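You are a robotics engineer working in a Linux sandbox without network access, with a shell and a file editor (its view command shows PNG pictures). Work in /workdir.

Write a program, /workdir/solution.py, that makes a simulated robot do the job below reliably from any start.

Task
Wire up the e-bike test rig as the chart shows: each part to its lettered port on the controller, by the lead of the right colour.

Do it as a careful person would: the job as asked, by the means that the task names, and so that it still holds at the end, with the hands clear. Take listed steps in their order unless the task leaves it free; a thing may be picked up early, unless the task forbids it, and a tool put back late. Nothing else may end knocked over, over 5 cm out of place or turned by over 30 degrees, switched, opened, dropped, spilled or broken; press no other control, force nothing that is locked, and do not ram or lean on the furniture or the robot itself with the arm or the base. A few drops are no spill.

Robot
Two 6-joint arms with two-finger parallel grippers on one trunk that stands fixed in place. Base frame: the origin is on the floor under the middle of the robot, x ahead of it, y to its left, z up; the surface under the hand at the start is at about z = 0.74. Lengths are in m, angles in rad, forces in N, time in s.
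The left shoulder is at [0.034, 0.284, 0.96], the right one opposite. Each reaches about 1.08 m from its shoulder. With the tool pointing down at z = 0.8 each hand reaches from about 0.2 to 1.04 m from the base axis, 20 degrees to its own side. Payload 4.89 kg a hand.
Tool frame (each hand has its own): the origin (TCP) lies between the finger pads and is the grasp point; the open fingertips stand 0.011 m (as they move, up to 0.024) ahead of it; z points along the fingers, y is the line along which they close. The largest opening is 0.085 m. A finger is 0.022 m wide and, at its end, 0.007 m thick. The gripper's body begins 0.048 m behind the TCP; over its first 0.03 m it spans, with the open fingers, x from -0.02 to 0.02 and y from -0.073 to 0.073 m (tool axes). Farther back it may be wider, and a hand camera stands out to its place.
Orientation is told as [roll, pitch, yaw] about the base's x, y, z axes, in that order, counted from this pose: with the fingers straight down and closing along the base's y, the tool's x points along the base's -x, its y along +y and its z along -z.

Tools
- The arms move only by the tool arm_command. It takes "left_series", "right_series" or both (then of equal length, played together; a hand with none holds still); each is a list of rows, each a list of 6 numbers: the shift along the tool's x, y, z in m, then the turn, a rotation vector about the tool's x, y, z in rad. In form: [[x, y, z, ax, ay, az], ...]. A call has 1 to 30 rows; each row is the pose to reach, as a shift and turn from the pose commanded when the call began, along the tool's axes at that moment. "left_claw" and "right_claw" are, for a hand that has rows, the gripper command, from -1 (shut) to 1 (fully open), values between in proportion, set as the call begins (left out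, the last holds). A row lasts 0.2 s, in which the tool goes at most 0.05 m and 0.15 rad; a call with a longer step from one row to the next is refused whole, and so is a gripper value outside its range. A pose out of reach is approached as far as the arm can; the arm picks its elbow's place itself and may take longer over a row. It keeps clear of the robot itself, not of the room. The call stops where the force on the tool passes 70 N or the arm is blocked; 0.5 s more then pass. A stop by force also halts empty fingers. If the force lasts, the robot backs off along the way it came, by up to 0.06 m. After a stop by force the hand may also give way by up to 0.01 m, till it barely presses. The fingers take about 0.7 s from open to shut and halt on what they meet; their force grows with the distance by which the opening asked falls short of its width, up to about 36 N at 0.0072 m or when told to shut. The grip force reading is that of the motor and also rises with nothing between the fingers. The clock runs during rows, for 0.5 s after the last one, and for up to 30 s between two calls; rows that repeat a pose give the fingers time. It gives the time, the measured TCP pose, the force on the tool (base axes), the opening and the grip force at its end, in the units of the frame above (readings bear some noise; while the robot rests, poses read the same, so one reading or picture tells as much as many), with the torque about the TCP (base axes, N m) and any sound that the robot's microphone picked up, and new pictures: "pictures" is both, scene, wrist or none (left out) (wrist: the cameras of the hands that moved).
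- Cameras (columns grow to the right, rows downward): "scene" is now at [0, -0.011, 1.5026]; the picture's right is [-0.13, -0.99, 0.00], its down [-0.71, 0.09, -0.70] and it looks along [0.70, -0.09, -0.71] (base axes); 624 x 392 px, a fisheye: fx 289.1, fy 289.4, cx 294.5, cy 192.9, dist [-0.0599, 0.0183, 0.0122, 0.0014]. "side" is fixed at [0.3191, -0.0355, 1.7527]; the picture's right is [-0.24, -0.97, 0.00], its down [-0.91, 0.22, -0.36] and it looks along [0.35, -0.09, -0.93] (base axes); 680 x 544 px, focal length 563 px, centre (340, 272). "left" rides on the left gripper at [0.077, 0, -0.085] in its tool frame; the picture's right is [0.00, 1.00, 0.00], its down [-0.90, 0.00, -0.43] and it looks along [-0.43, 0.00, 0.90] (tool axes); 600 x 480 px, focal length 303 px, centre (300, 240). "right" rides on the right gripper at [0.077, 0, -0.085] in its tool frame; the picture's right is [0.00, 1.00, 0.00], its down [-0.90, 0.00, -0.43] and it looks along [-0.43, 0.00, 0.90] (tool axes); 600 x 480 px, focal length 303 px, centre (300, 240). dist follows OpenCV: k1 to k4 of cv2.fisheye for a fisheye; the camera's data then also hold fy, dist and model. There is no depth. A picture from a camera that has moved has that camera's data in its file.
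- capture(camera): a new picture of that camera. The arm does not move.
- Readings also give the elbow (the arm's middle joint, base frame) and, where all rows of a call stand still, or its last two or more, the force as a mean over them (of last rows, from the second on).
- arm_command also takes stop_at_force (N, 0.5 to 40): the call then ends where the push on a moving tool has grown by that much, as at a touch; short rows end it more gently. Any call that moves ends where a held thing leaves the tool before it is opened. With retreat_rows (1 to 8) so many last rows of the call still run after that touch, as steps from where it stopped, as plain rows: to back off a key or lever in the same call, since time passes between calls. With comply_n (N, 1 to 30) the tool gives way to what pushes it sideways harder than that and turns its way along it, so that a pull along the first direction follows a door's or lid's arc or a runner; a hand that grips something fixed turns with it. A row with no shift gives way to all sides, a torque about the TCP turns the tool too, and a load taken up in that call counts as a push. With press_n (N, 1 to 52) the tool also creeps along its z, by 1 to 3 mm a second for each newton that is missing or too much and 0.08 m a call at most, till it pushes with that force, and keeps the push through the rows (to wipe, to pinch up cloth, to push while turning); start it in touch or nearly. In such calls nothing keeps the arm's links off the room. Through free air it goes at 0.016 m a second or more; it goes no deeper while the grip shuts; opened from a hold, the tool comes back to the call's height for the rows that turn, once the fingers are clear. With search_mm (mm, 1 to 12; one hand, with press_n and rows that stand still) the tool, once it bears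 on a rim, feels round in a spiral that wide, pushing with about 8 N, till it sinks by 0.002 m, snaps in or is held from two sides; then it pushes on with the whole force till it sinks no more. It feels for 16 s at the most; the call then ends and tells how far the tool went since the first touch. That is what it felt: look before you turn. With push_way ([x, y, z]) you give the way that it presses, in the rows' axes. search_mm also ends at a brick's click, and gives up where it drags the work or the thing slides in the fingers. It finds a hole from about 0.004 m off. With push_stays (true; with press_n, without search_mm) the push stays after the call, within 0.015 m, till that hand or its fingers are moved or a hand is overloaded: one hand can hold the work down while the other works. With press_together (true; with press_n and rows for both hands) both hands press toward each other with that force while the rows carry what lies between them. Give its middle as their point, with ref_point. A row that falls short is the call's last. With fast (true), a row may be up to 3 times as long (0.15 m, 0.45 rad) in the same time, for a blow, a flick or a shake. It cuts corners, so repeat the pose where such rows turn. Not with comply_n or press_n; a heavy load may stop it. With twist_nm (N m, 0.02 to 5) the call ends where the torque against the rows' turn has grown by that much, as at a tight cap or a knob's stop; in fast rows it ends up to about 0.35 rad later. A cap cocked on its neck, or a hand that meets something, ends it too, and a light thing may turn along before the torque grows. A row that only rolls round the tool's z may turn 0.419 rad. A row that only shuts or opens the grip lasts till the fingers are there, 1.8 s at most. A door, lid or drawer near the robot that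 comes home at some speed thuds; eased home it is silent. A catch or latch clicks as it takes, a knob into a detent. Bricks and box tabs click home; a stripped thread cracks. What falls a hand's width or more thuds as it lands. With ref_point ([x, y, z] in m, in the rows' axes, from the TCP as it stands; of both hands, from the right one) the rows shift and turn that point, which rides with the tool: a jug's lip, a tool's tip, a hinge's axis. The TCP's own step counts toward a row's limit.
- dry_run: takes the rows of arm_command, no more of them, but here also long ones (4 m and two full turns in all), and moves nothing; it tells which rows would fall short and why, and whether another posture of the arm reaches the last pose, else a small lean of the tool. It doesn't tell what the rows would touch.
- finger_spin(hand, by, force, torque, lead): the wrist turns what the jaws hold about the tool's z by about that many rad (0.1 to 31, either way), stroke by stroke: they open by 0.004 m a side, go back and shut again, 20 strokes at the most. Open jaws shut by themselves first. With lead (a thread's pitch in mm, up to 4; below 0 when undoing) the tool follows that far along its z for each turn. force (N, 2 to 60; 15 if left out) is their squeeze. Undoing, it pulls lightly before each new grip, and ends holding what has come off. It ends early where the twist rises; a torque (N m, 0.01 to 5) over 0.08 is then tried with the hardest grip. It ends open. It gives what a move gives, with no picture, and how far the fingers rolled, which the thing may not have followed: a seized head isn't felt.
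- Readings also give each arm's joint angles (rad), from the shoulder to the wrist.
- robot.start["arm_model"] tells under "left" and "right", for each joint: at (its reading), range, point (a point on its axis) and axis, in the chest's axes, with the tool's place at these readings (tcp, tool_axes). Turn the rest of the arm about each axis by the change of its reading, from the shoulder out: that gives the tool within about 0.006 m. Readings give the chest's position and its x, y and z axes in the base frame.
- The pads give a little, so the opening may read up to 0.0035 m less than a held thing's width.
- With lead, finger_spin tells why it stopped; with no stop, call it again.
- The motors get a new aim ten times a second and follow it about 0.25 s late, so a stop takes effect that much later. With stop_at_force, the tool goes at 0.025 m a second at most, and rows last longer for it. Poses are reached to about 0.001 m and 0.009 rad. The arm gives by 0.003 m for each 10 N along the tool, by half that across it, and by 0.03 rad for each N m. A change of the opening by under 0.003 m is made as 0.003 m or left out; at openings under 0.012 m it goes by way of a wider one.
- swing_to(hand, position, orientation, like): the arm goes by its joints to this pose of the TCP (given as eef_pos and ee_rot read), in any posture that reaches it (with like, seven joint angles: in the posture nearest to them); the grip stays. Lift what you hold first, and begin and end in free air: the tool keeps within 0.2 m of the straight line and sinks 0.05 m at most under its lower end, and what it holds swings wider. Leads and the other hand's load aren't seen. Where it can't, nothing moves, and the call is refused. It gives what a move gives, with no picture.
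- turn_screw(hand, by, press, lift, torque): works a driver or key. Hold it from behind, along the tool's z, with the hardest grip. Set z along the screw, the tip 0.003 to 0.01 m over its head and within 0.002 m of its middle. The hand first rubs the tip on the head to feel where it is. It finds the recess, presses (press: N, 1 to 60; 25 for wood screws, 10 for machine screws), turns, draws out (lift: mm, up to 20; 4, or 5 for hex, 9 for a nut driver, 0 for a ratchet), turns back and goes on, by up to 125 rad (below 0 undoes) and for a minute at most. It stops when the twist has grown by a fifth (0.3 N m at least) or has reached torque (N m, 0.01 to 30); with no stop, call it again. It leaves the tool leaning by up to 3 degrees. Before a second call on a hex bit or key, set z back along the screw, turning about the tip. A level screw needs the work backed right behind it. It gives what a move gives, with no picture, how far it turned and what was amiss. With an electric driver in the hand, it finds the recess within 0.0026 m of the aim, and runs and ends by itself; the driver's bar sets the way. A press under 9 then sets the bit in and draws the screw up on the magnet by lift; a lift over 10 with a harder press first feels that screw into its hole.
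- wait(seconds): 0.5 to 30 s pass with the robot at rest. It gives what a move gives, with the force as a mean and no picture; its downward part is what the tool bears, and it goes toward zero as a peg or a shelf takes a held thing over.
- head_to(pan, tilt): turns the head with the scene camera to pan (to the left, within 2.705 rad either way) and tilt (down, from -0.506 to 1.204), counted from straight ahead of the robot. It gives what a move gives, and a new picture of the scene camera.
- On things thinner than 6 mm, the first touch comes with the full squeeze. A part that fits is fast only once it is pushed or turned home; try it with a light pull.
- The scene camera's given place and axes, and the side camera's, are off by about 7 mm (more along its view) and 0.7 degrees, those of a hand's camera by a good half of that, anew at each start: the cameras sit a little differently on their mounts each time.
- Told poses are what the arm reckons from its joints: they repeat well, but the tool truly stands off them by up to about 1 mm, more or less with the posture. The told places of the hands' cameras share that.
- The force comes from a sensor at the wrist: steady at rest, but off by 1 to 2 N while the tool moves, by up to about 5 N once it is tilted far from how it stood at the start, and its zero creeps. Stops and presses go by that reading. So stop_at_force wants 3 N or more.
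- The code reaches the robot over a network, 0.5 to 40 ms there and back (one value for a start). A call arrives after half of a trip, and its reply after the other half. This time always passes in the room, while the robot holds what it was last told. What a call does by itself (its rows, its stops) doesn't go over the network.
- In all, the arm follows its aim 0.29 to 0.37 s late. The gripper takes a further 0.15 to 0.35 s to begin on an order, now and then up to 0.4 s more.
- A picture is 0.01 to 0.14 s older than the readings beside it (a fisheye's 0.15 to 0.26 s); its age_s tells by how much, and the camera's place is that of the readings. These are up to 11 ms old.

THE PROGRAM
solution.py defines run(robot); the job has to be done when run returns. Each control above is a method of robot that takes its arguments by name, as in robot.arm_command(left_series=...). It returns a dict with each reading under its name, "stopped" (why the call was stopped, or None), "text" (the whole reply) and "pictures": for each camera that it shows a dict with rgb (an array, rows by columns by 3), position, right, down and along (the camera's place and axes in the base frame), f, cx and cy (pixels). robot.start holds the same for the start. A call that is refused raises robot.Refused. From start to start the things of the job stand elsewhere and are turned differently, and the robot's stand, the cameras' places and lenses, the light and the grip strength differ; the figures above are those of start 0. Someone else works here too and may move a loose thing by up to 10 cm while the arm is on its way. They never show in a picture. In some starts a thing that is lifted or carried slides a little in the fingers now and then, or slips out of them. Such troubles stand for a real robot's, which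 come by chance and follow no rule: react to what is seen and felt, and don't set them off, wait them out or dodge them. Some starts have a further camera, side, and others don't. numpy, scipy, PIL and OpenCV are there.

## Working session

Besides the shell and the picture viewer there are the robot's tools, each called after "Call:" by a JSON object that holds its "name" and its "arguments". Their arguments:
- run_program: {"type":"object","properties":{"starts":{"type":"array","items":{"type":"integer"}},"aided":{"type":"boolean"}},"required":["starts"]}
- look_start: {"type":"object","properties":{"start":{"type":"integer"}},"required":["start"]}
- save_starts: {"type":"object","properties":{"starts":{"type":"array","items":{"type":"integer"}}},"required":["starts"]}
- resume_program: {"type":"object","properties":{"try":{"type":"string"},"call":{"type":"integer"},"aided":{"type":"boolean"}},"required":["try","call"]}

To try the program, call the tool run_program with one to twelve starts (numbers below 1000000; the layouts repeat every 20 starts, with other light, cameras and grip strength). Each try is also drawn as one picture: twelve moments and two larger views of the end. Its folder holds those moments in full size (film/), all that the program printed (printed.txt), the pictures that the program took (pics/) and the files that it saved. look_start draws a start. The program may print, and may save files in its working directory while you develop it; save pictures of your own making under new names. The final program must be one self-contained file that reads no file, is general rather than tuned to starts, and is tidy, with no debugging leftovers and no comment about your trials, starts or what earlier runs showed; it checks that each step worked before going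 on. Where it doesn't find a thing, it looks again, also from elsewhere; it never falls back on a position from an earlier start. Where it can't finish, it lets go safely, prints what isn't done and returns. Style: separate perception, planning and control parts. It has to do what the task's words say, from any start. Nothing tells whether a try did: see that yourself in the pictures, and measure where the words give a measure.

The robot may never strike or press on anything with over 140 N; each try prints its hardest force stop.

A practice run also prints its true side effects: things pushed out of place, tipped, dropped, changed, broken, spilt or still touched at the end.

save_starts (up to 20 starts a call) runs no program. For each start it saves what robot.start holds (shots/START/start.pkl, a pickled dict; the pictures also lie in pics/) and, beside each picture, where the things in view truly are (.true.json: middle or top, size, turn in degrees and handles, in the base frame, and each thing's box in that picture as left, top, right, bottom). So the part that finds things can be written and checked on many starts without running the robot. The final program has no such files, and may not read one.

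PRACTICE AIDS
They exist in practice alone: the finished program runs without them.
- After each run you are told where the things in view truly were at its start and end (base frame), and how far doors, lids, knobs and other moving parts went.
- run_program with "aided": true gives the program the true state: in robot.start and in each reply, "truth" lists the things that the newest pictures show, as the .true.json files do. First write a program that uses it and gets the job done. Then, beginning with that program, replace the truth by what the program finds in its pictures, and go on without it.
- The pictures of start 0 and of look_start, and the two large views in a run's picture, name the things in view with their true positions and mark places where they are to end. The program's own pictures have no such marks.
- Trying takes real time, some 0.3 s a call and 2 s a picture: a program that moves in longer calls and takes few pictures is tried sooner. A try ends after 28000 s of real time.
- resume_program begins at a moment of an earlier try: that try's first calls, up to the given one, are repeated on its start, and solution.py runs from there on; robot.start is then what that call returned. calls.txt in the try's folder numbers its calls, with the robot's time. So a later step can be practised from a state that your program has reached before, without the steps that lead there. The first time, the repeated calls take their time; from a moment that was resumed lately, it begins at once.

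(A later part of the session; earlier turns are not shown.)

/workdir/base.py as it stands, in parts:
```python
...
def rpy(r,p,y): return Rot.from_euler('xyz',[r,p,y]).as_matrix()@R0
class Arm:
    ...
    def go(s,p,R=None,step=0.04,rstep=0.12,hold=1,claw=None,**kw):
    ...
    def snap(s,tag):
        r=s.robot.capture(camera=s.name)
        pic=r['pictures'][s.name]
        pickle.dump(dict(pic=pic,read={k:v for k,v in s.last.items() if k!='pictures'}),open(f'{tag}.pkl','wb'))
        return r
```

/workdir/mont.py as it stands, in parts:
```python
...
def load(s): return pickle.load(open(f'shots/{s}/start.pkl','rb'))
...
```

```bash
cd /workdir; ls runs/002_start0 runs/002_start0/*/; cat runs/002_start0/calls.txt; head -60 runs/002_start0/printed.txt | cut -c1-600; cat > up.py <<'E'
import sys,cv2,numpy as np
# usage: up.py out scale cols files...   (rotates wrist pictures by 180 deg)
out,sc,cols=sys.argv[1],float(sys.argv[2]),int(sys.argv[3])
ims=[]
for f in sys.argv[4:]:
    im=cv2.imread(f)
    if im.shape[:2]==(480,600): im=im[::-1,::-1]
    else: im=cv2.copyMakeBorder(im[:480,:600],0,max(0,480-im.shape[0]),0,max(0,600-im.shape[1]),0)
    im=cv2.resize(im,None,fx=sc,fy=sc,interpolation=cv2.INTER_CUBIC)
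    cv2.putText(im,f.split('/')[-1],(5,20),0,0.6,(0,255,255),2)
    ims.append(im)
while len(ims)%cols: ims.append(ims[0]*0)
cv2.imwrite(out,np.vstack([np.hstack(ims[i:i+cols]) for i in range(0,len(ims),cols)]))
E
```

```text
runs/002_start0:
a0.pkl
a1.pkl
a2.pkl
a3.pkl
a4.pkl
a5.pkl
a6.pkl
calls.txt
film
film.png
pics
printed.txt
solution.py

runs/002_start0/film/:
00_0s.png
01_0s.png
02_5s.png
03_5s.png
04_5s.png
05_10s.png
06_10s.png
07_17s.png
08_17s.png
09_17s.png
10_20s.png
11_20s.png

runs/002_start0/pics/:
000_left.json
000_left.png
000_right.json
000_right.png
000_scene.json
000_scene.png
000_side.json
000_side.png
003_left.json
003_left.png
006_left.json
006_left.png
008_left.json
008_left.png
010_left.json
010_left.png
013_left.json
013_left.png
015_left.json
015_left.png
019_left.json
019_left.png
1 1.5 s arm_command
2 3.6 s arm_command
3 3.6 s capture
4 5.1 s arm_command
5 5.1 s capture
6 6.8 s arm_command
7 6.8 s capture
8 8.5 s arm_command
9 8.6 s capture
10 10.2 s arm_command
11 10.3 s capture
12 13.7 s arm_command
13 13.8 s capture
14 17.2 s arm_command
15 19.9 s arm_command
16 19.9 s capture
t: 1.5
left_eef_pos: [0.5255, 0.1941, 1.0149]
left_ee_rot: [-0.003, -0.002, 0.0]
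left_contact_force: [1.3, 0.4, 0.0]
left_ft_torque: [-0.06, 0.18, 0.01]
left_finger_gap: 0.0852
left_gripper_force: 0.1
left_joint angles: [0.188, 0.068, 0.0, 1.834, 1.904, 1.567, 0.188]
left_elbow: [0.087, 0.408, 1.384]
right_eef_pos: [0.5493, -0.4006, 0.9999]
right_ee_rot: [-0.002, -0.002, 0.001]
right_contact_force: [0.9, 0.1, 0.2]
right_ft_torque: [-0.01, 0.12, 0.02]
right_finger_gap: 0.0852
right_gripper_force: 0.1
right_joint angles: [-0.237, 0.014, 0.0, 1.93, 1.946, 1.573, -0.237]
right_elbow: [0.0671, -0.4152, 1.3851]
right joints allow a turn about the tool's z of: [3.142, -2.793]
chest position: [0.0, 0.0, 0.96]
chest axes: [[1.0, -0.0001, 0.0], [0.0001, 1.0, 0.0], [0.0, 0.0, 1.0]]
head pan, tilt: [-0.127, 0.792]
t: 3.6
left_eef_pos: [0.6998, 0.1498, 0.8997]
left_ee_rot: [0.002, -0.396, 0.0]
left_contact_force: [0.8, 0.2, 0.0]
left_ft_torque: [-0.05, 0.1, 0.01]
left_finger_gap: 0.0852
left_gripper_force: 0.0
left_joint angles: [0.239, 0.49, 0.0, 1.772, 2.646, 1.665, 0.222]
left_elbow: [0.253, 0.3659, 1.3349]
right_eef_pos: [0.5497, -0.4004, 0.9999]
right_ee_rot: [-0.002, 0.0, 0.001]
right_contact_force: [0.2, 0.1, 0.6]
right_ft_torque: [-0.02, 0.03, 0.01]
right_finger_gap: 0.0852
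right_gripper_force: 0.1
right_joint angles: [-0.236, 0.016, 0.0, 1.93, 1.946, 1.573, -0.237]
right_elbow: [0.0679, -0.4149, 1.3851]
left joints allow a turn about the tool's z of: [3.142, -2.793]
chest position: [0.0, 0.0, 0.96]
chest axes: [[1.0, -0.0001, 0.0], [0.0001, 1.0, 0.0], [0.0, 0.0, 1.0]]
head pan, tilt: [-0.127, 0.792]
taken ['stopped', 'text', 'taken', 'truth', 'pictures']
t: 5.1
left_eef_pos: [0.7795, 0.15, 0.8193]
left_ee_rot: [0.002, -0.396, 0.0]
left_contact_force: [0.6, -0.7, -0.1]
left_ft_torque: [0.08, 0.06, 0.07]
left_finger_gap: 0.0852
left_gripper_force: 0.1
left_joint angles: [0.209, 0.749, 0.0, 1.571, 2.707, 1.655, 0.195]
left_elbow: [0.3411, 0.353, 1.2719]
right_eef_pos: [0.5498, -0.4003, 0.9999]
right_ee_rot: [-0.002, -0.002, 0.001]
right_contact_force: [0.4, -0.1, 0.2]
right_ft_torque: [0.01, 0.06, 0.01]
right_finger_gap: 0.0852
right_gripper_force: 0.0
right_joint angles: [-0.236, 0.016, 0.0, 1.929, 1.946, 1.573, -0.237]
right_elbow: [0.0679, -0.4149, 1.3851]
```

```bash
cd /workdir; P=runs/002_start0/pics; python3 up.py v/a.png 1.6 2 $P/003_left.png $P/006_left.png $P/008_left.png $P/010_left.png;  python3 up.py v/b.png 1.6 2 $P/013_left.png $P/015_left.png $P/019_left.png
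```

```text
(no output)
```

View /workdir/v/a.png

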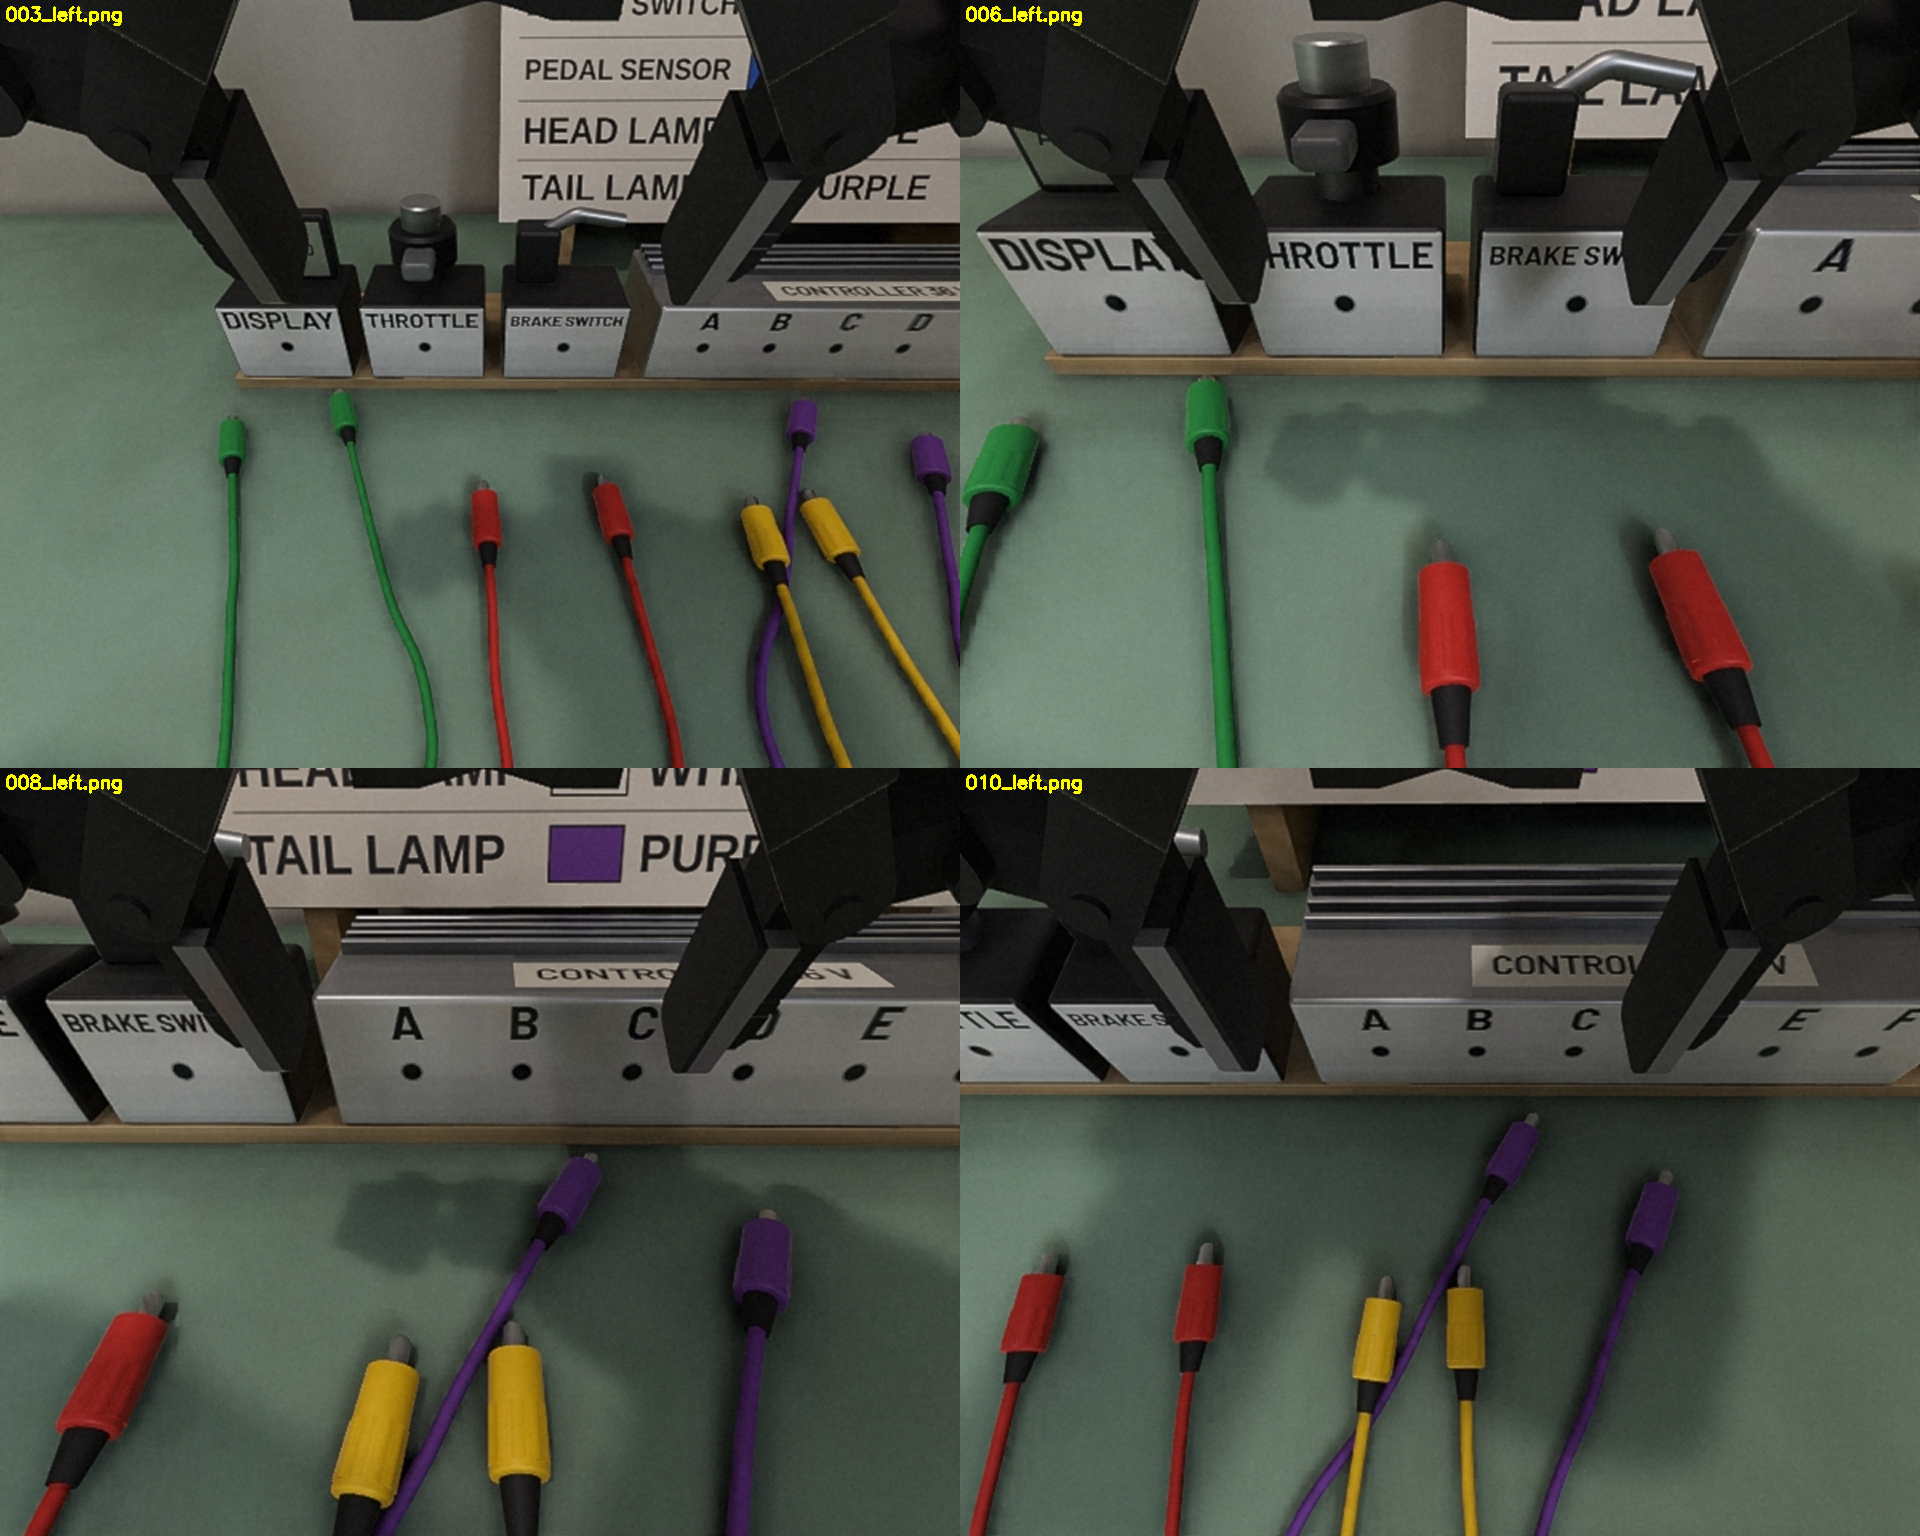

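View /workdir/v/b.png

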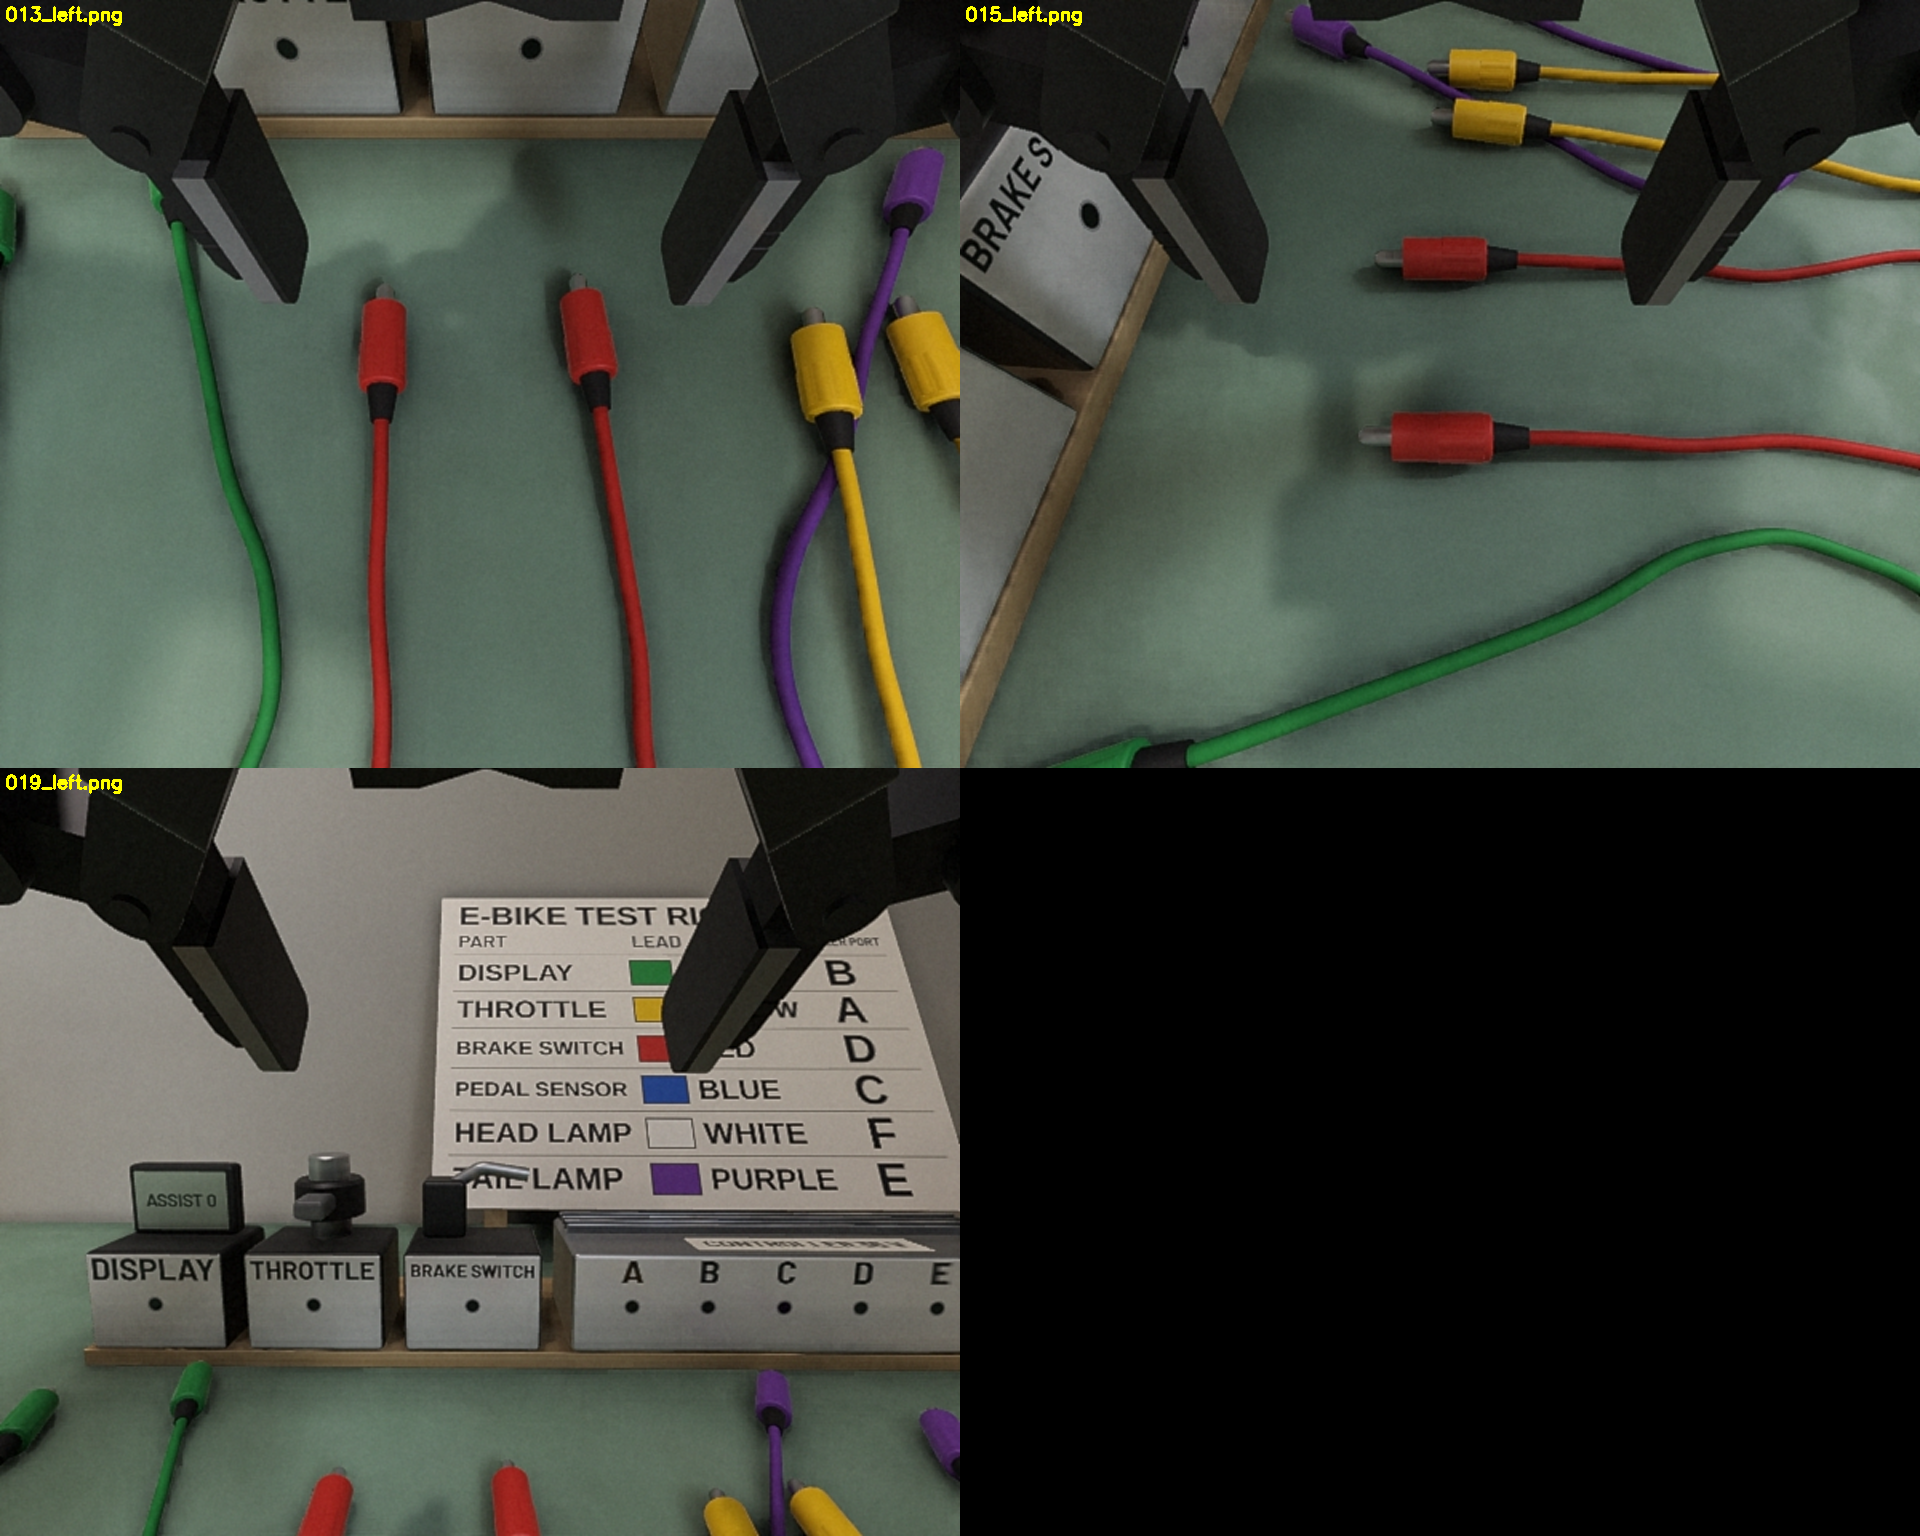

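```bash
cd /workdir; cat > tri.py <<'E'
import pickle,numpy as np,cv2
from scipy.optimize import least_squares
from scipy.spatial.transform import Rotation as Rot
P=[pickle.load(open(f'runs/002_start0/a{i}.pkl','rb'))['pic'] for i in range(7)]
def uv(x,y,k):
    x-= (k%2)*960; y-=((k%4)//2)*768
    return np.array([599-((x+.5)/1.6-.5),479-((y+.5)/1.6-.5)])
obs={
'disp':{0:(287,346),1:(1115,303),6:(155,1304)},
'thr':{0:(425,346),1:(1345,303),4:(287,48),6:(313,1304)},
'brk':{0:(563,347),1:(1577,303),2:(182,1071),3:(1179,1051),4:(530,48),5:(1090,215),6:(472,1305)},
'A':{0:(702,348),1:(1811,304),2:(411,1071),3:(1380,1051),6:(632,1306)},
'B':{0:(769,348),2:(521,1072),3:(1477,1051),6:(708,1307)},
'C':{0:(836,348),2:(632,1072),3:(1574,1051),6:(784,1307)},
'D':{0:(903,349),2:(743,1072),6:(861,1308)},
'E':{2:(854,1072),3:(1769,1051),6:(937,1308)},
'brkTL':{0:(505,309),1:(1480,234),6:(407,1257)},
'brkBL':{0:(504,375),1:(1475,354),4:(433,113),6:(406,1347)},
'ctlTL':{0:(660,309),2:(318,1000),3:(1293,1003),6:(573,1258)},
'lever':{0:(626,217),1:(1696,72),6:(529,1175)},
'thrTop':{0:(420,200),1:(1331,39),6:(329,1156)},
'chartBL':{0:(499,222),1:(1466,138)},
'boardL':{0:(237,385),1:(1052,372),6:(86,1364)},
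}
def proj(p,X,c):
    B=np.array([p['right'],p['down'],p['along']])
    q=Rot.from_rotvec(c[3:6]).apply(B@(X-p['position'])-c[:3])
    return np.array([p['cx'],p['cy']])+p['f']*(1+c[6])*q[:2]/q[2]
names=list(obs)
def res(x):
    c=x[:7]; r=[c[:3]/0.004,c[3:6]/0.007,c[6:]/0.01]
    for i,n in enumerate(names):
        for k,xy in obs[n].items(): r.append((proj(P[k],x[7+3*i:10+3*i],c)-uv(*xy,k))/0.5)
    return np.concatenate(r)
x=np.r_[np.zeros(7),np.tile([0.85,0.1,0.78],len(names))]
s=least_squares(res,x,x_scale=0.01)
print(s.x[:7].round(4),np.sqrt(np.mean(s.fun**2)))
sd=np.sqrt(np.diag(np.linalg.inv(s.jac.T@s.jac)))
print(sd[:7].round(4))
for i,n in enumerate(names): print(n,s.x[7+3*i:10+3*i].round(4),sd[7+3*i:10+3*i].round(4))
E
python3 tri.py; python3 -c "
import pickle
d=pickle.load(open('runs/002_start0/a4.pkl','rb')); print({k:v for k,v in d['pic'].items() if k!='rgb'}); print(d['read'])"
```

```text
[-0.0003  0.0031  0.0045 -0.0009 -0.0106  0.0045  0.0009] 0.8796913222772162
[0.0004 0.0003 0.0007 0.0013 0.0011 0.0007 0.0035]
disp [0.8243 0.2638 0.777 ] [0.0015 0.0012 0.001 ]
thr [0.8249 0.1839 0.7768] [0.0014 0.0006 0.0009]
brk [0.8249 0.1041 0.7767] [0.0002 0.0003 0.0004]
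A [0.825  0.0243 0.7765] [0.0003 0.0003 0.0004]
B [ 0.8251 -0.0138  0.7761] [0.0006 0.0004 0.0005]
C [ 0.8252 -0.0518  0.7762] [0.0006 0.0005 0.0005]
D [ 0.8243 -0.0893  0.7766] [0.0013 0.001  0.0008]
E [ 0.8254 -0.1277  0.7761] [0.0007 0.0008 0.0006]
brkTL [0.8307 0.138  0.7992] [0.0015 0.0004 0.0008]
brkBL [0.8257 0.138  0.7538] [0.0013 0.0004 0.001 ]
ctlTL [0.8292 0.0527 0.7998] [0.0005 0.0003 0.0004]
lever [0.8566 0.0732 0.8392] [0.0012 0.0005 0.0005]
thrTop [0.8599 0.1842 0.8478] [0.0016 0.0005 0.0005]
chartBL [0.9562 0.1388 0.794 ] [0.0045 0.0005 0.0015]
boardL [0.8269 0.3052 0.7434] [0.0014 0.0015 0.0012]
{'position': array([0.6537, 0.1195, 0.8752]), 'right': array([ 7.e-04,  1.e+00, -9.e-04]), 'down': array([ 9.020e-01, -3.000e-04,  4.316e-01]), 'along': array([ 0.4316, -0.0011, -0.902 ]), 'f': 303.4, 'cx': 300.0, 'cy': 240.0, 'age_s': 0.046}
{'stopped': None, 'text': "t: 10.2\nleft_eef_pos: [0.7301, 0.1197, 0.7898]\nleft_ee_rot: [-0.002, -0.002, 0.0]\nleft_contact_force: [0.9, 0.1, -0.5]\nleft_ft_torque: [-0.01, 0.13, 0.02]\nleft_finger_gap: 0.0852\nleft_gripper_force: 0.1\nleft_joint angles: [0.237, 0.791, 0.0, 1.398, 2.19, 1.571, 0.237]\nleft_elbow: [0.3519, 0.3421, 1.259]\nright_eef_pos: [0.5498, -0.4, 0.9997]\nright_ee_rot: [-0.002, 0.0, 0.001]\nright_contact_force: [0.2, 0.1, -0.2]\nright_ft_torque: [-0.02, 0.04, 0.02]\nright_finger_gap: 0.0852\nright_gripper_force: 0.0\nright_joint angles: [-0.236, 0.016, 0.0, 1.929, 1.946, 1.573, -0.236]\nright_elbow: [0.0679, -0.4149, 1.3851]\nleft joints allow a turn about the tool's z of: [3.142, -2.793]\nchest position: [0.0, 0.0, 0.96]\nchest axes: [[1.0, 0.0001, 0.0], [-0.0001, 1.0, 0.0001], [0.0, -0.0001, 1.0]]\nhead pan, tilt: [-0.127, 0.792]", 't': 10.2, 'left_eef_pos': [0.7301, 0.1197, 0.7898], 'left_ee_rot': [-0.002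, -0.002, 0.0], 'left_contact_force': [0.9, 0.1, -0.5], 'left_ft_torque': [-0.01, 0.13, 0.02], 'left_finger_gap': 0.0852, 'left_gripper_force': 0.1, 'left_joint angles': [0.237, 0.791, 0.0, 1.398, 2.19, 1.571, 0.237], 'left_elbow': [0.3519, 0.3421, 1.259], 'right_eef_pos': [0.5498, -0.4, 0.9997], 'right_ee_rot': [-0.002, 0.0, 0.001], 'right_contact_force': [0.2, 0.1, -0.2], 'right_ft_torque': [-0.02, 0.04, 0.02], 'right_finger_gap': 0.0852, 'right_gripper_force': 0.0, 'right_joint angles': [-0.236, 0.016, 0.0, 1.929, 1.946, 1.573, -0.236], 'right_elbow': [0.0679, -0.4149, 1.3851], "left joints allow a turn about the tool's z of": [3.142, -2.793], 'chest position': [0.0, 0.0, 0.96], 'chest axes': [[1.0, 0.0001, 0.0], [-0.0001, 1.0, 0.0001], [0.0, -0.0001, 1.0]], 'head pan, tilt': [-0.127, 0.792], 'truth': [{'name': 'green lead', 'centre': [0.677, 0.218, 0.743], 'corners': [[0.601, 0.21, 0.742], [0.613, 0.175, 0.742], [0.776, 0.224, 0.746], [0.755, 0.28, 0.746]], 'top_z': 0.747}, {'name': 'green plug', 'centre': [0.774, 0.287, 0.746], 'size': [0.013, 0.013, 0.046], 'yaw': -69.0, 'tilt': 90, 'foot_top_z': [0.74, 0.753]}, {'name': 'green plug', 'centre': [0.796, 0.231, 0.746], 'size': [0.013, 0.013, 0.046], 'yaw': -69.0, 'tilt': 90, 'foot_top_z': [0.74, 0.753]}, {'name': 'yellow lead', 'centre': [0.607, 0.009, 0.745], 'corners': [[0.535, 0.025, 0.742], [0.536, -0.019, 0.743], [0.703, -0.008, 0.746], [0.699, 0.026, 0.747]], 'top_z': 0.747}, {'name': 'yellow plug', 'centre': [0.72, 0.023, 0.747], 'size': [0.013, 0.013, 0.046], 'yaw': -96.0, 'tilt': 90, 'foot_top_z': [0.739, 0.754]}, {'name': 'yellow plug', 'centre': [0.724, -0.008, 0.746], 'size': [0.013, 0.013, 0.046], 'yaw': -90.0, 'tilt': 90, 'foot_top_z': [0.74, 0.753]}, {'name': 'red lead', 'centre': [0.615, 0.112, 0.743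], 'corners': [[0.551, 0.137, 0.742], [0.545, 0.082, 0.742], [0.711, 0.088, 0.746], [0.707, 0.148, 0.746]], 'top_z': 0.747}, {'name': 'red plug', 'centre': [0.728, 0.15, 0.746], 'size': [0.013, 0.013, 0.046], 'yaw': -86.0, 'tilt': 90, 'foot_top_z': [0.74, 0.753]}, {'name': 'red plug', 'centre': [0.732, 0.09, 0.746], 'size': [0.013, 0.013, 0.046], 'yaw': -86.0, 'tilt': 90, 'foot_top_z': [0.74, 0.753]}, {'name': 'blue lead', 'centre': [0.559, -0.247, 0.745], 'corners': [[0.488, -0.222, 0.742], [0.487, -0.273, 0.742], [0.652, -0.28, 0.751], [0.654, -0.214, 0.746]], 'top_z': 0.752}, {'name': 'blue plug', 'centre': [0.675, -0.213, 0.746], 'size': [0.013, 0.013, 0.046], 'yaw': -89.0, 'tilt': 90, 'foot_top_z': [0.74, 0.753]}, {'name': 'blue plug', 'centre': [0.673, -0.28, 0.749], 'size': [0.013, 0.013, 0.046], 'yaw': -89.0, 'tilt': 85, 'foot_top_z': [0.74, 0.759]}, {'name': 'white lead', 'centre': [0.634, -0.308, 0.743], 'corners': [[0.557, -0.306, 0.742], [0.719, -0.362, 0.746], [0.731, -0.302, 0.746], [0.571, -0.267, 0.742]], 'top_z': 0.747}, {'name': 'white plug', 'centre': [0.751, -0.308, 0.746], 'size': [0.013, 0.013, 0.046], 'yaw': -105.0, 'tilt': 90, 'foot_top_z': [0.74, 0.753]}, {'name': 'white plug', 'centre': [0.739, -0.367, 0.746], 'size': [0.013, 0.013, 0.046], 'yaw': -105.0, 'tilt': 90, 'foot_top_z': [0.74, 0.753]}, {'name': 'purple lead', 'centre': [0.676, -0.002, 0.743], 'corners': [[0.6, 0.008, 0.742], [0.746, -0.072, 0.746], [0.774, -0.018, 0.746], [0.626, 0.049, 0.742]], 'top_z': 0.747}]}
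```

View /workdir/runs/002_start0/film.png

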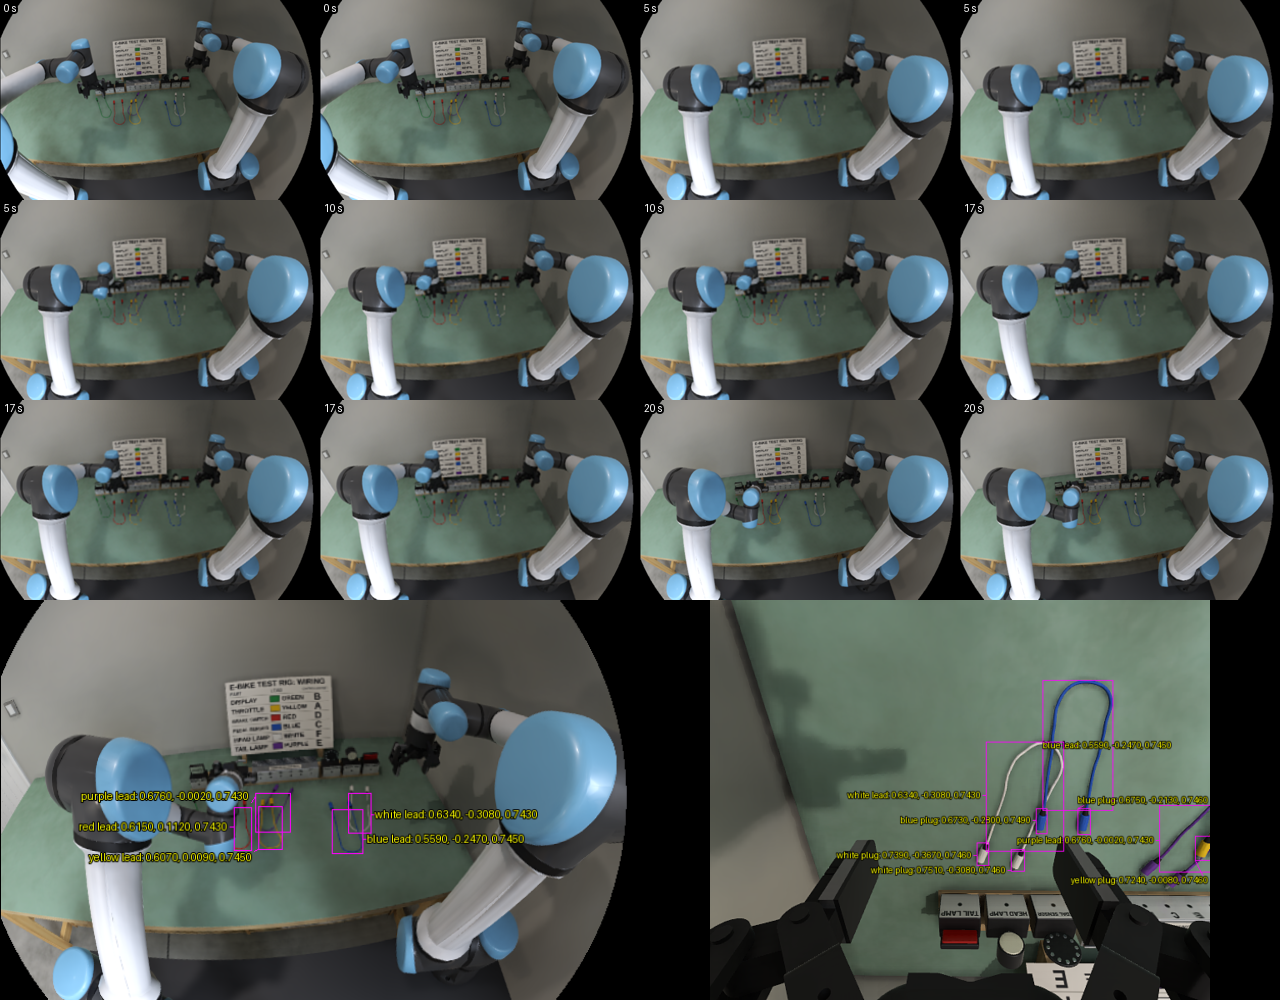

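```bash
cd /workdir; cat >> base.py <<'E'
def brief(a,tag=''):
    r=a.last; n=a.name
    extra=[l for l in r['text'].split('\n') if not l.startswith(('left_','right_','chest','head','t:','left joints','right joints'))]
    print(tag,r['t'],r[n+'_eef_pos'],r[n+'_ee_rot'],'F',r[n+'_contact_force'],'T',r[n+'_ft_torque'],'gap',r[n+'_finger_gap'],r[n+'_gripper_force'],r['stopped'],extra)
def claw(gap): return gap/0.085*2-1
def plugs(r,c): print([(t['centre'],t['yaw'],t['tilt']) for t in r.get('truth',[]) if t['name']==c+' plug'])
E
cat base.py > solution.py; cat >> solution.py <<'E'
def run(robot):
    L=Arm(robot,'left'); R=Arm(robot,'right')
    t=time.time()
    R.go([0.72,-0.2,0.9],rpy(0,0,0))
    R.go([0.74,-0.06,0.85],rpy(0,-0.6,1.3)); brief(R)
    yaw=np.radians(4); u=np.array([np.cos(yaw),np.sin(yaw),0])
    g=np.array([0.732,0.09,0.766])-0.003*u
    L.go(g+[0,0,0.04],rpy(0,0,yaw),claw=claw(0.03)); brief(L); L.snap('b0')
    L.go(g+[0,0,0.005],step=0.01); brief(L); 
    L.go(g-[0,0,0.01],stop_at_force=4,step=0.002); brief(L,'touch')
    L.go(L.p+[0,0,0.003]); brief(L); L.snap('b1'); R.snap('r0')
    L.go(L.p,claw=-1,hold=3); brief(L,'grip')
    L.go(L.p+[0,0,0.03],step=0.01); brief(L,'lift'); plugs(L.snap('b2'),'red');R.snap('r1')
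    L.go([0.775,0.1041,L.p[2]],rpy(0,0,0),step=0.01,hold=2); brief(L,'pre'); plugs(L.snap('b3'),'red');R.snap('r2')
    print(time.time()-t)
E
```

```text
(no output)
```

Call:
{"name": "run_program", "arguments": {"starts": [0], "aided": true}}

```text
start 0: the program ran to its end; ended at 18 s after 16 calls; force stops 0; side effects: rig red lead b is still touched; picture: runs/003_start0/film.png
truly, at the start (base frame, m): green lead middle [0.677, 0.218, 0.743]; green plug middle [0.774, 0.287, 0.746], turned -69.0 degrees; green plug middle [0.796, 0.231, 0.746], turned -69.0 degrees; yellow lead middle [0.607, 0.009, 0.745]; yellow plug middle [0.72, 0.023, 0.747], turned -96.0 degrees; yellow plug middle [0.724, -0.008, 0.746], turned -90.0 degrees; red lead middle [0.615, 0.112, 0.743]; red plug middle [0.728, 0.15, 0.746], turned -86.0 degrees; red plug middle [0.732, 0.09, 0.746], turned -86.0 degrees; blue lead middle [0.559, -0.247, 0.745]; blue plug middle [0.675, -0.213, 0.746], turned -89.0 degrees; blue plug middle [0.673, -0.28, 0.749], turned -89.0 degrees; white lead middle [0.634, -0.308, 0.743]; white plug middle [0.751, -0.308, 0.746], turned -105.0 degrees; white plug middle [0.739, -0.367, 0.746], turned -105.0 degrees; purple lead middle [0.676, -0.002, 0.743]
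truly, at the end (base frame, m): green lead middle [0.677, 0.218, 0.743]; green plug middle [0.774, 0.287, 0.746], turned -69.0 degrees; green plug middle [0.796, 0.231, 0.746], turned -69.0 degrees; yellow lead middle [0.607, 0.009, 0.745]; yellow plug middle [0.72, 0.023, 0.747], turned -96.0 degrees; yellow plug middle [0.724, -0.008, 0.746], turned -90.0 degrees; red lead middle [0.644, 0.111, 0.751]; red plug middle [0.731, 0.152, 0.747], turned -92.0 degrees; red plug middle [0.778, 0.105, 0.777], turned -90.0 degrees; blue lead middle [0.559, -0.247, 0.745]; blue plug middle [0.675, -0.213, 0.746], turned -89.0 degrees; blue plug middle [0.673, -0.28, 0.749], turned -89.0 degrees; white lead middle [0.634, -0.308, 0.743]; white plug middle [0.751, -0.308, 0.746], turned -105.0 degrees; white plug middle [0.739, -0.367, 0.746], turned -105.0 degrees; purple lead middle [0.676, -0.002, 0.743]
 5.4 [0.7407, -0.0598, 0.8496] [0.0, -0.599, 1.302] F [-0.4, -0.2, 0.2] T [0.0, -0.04, -0.02] gap 0.0852 0.1 None []
 7.8 [0.7286, 0.0892, 0.8053] [0.003, 0.001, 0.07] F [0.9, 0.6, 0.5] T [-0.09, 0.13, 0.03] gap 0.0304 0.0 None []
 9.5 [0.7289, 0.0894, 0.7709] [0.003, 0.0, 0.07] F [1.2, 0.3, 0.1] T [-0.05, 0.17, 0.02] gap 0.0304 0.0 None []
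touch 11.3 [0.7289, 0.0893, 0.7638] [0.002, 0.0, 0.07] F [1.4, 1.1, 0.8] T [-0.15, 0.19, 0.02] gap 0.0304 0.0 stopped in row 6 (left hand): the force on the tool changed by as much as was asked; the commanded pose now lies on the row's line, as far along as the tool got ["stopped in row 6 (left hand): the force on the tool changed by as much as was asked; the commanded pose now lies on the row's line, as far along as the tool got"]
 12.3 [0.7288, 0.0891, 0.767] [0.003, 0.0, 0.07] F [0.7, 1.2, 0.1] T [-0.17, 0.1, 0.02] gap 0.0304 0.1 None []
grip 14.5 [0.7288, 0.0891, 0.7669] [0.003, 0.0, 0.07] F [0.4, 1.0, 0.1] T [-0.15, 0.05, 0.01] gap 0.0128 36.2 None []
lift 16.2 [0.7286, 0.0893, 0.7964] [0.003, 0.0, 0.07] F [1.1, 0.6, -1.3] T [-0.09, 0.17, 0.01] gap 0.0128 35.8 None []
[([0.728, 0.15, 0.746], -86.0, 90), ([0.731, 0.09, 0.776], -86.0, 91)]
pre 18.3 [0.7752, 0.1043, 0.7971] [-0.001, -0.004, -0.002] F [0.4, 1.0, -0.4] T [-0.16, 0.07, 0.01] gap 0.0128 35.5 None []
[([0.731, 0.152, 0.747], -92.0, 90), ([0.778, 0.105, 0.777], -90.0, 91)]
20.962349891662598
```

```bash
cd /workdir; P=runs/003_start0/pics; python3 up.py v/a.png 1.5 2 $(ls $P/*.png | grep -v 000_ | tail -6)
```

```text
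(no output)
```

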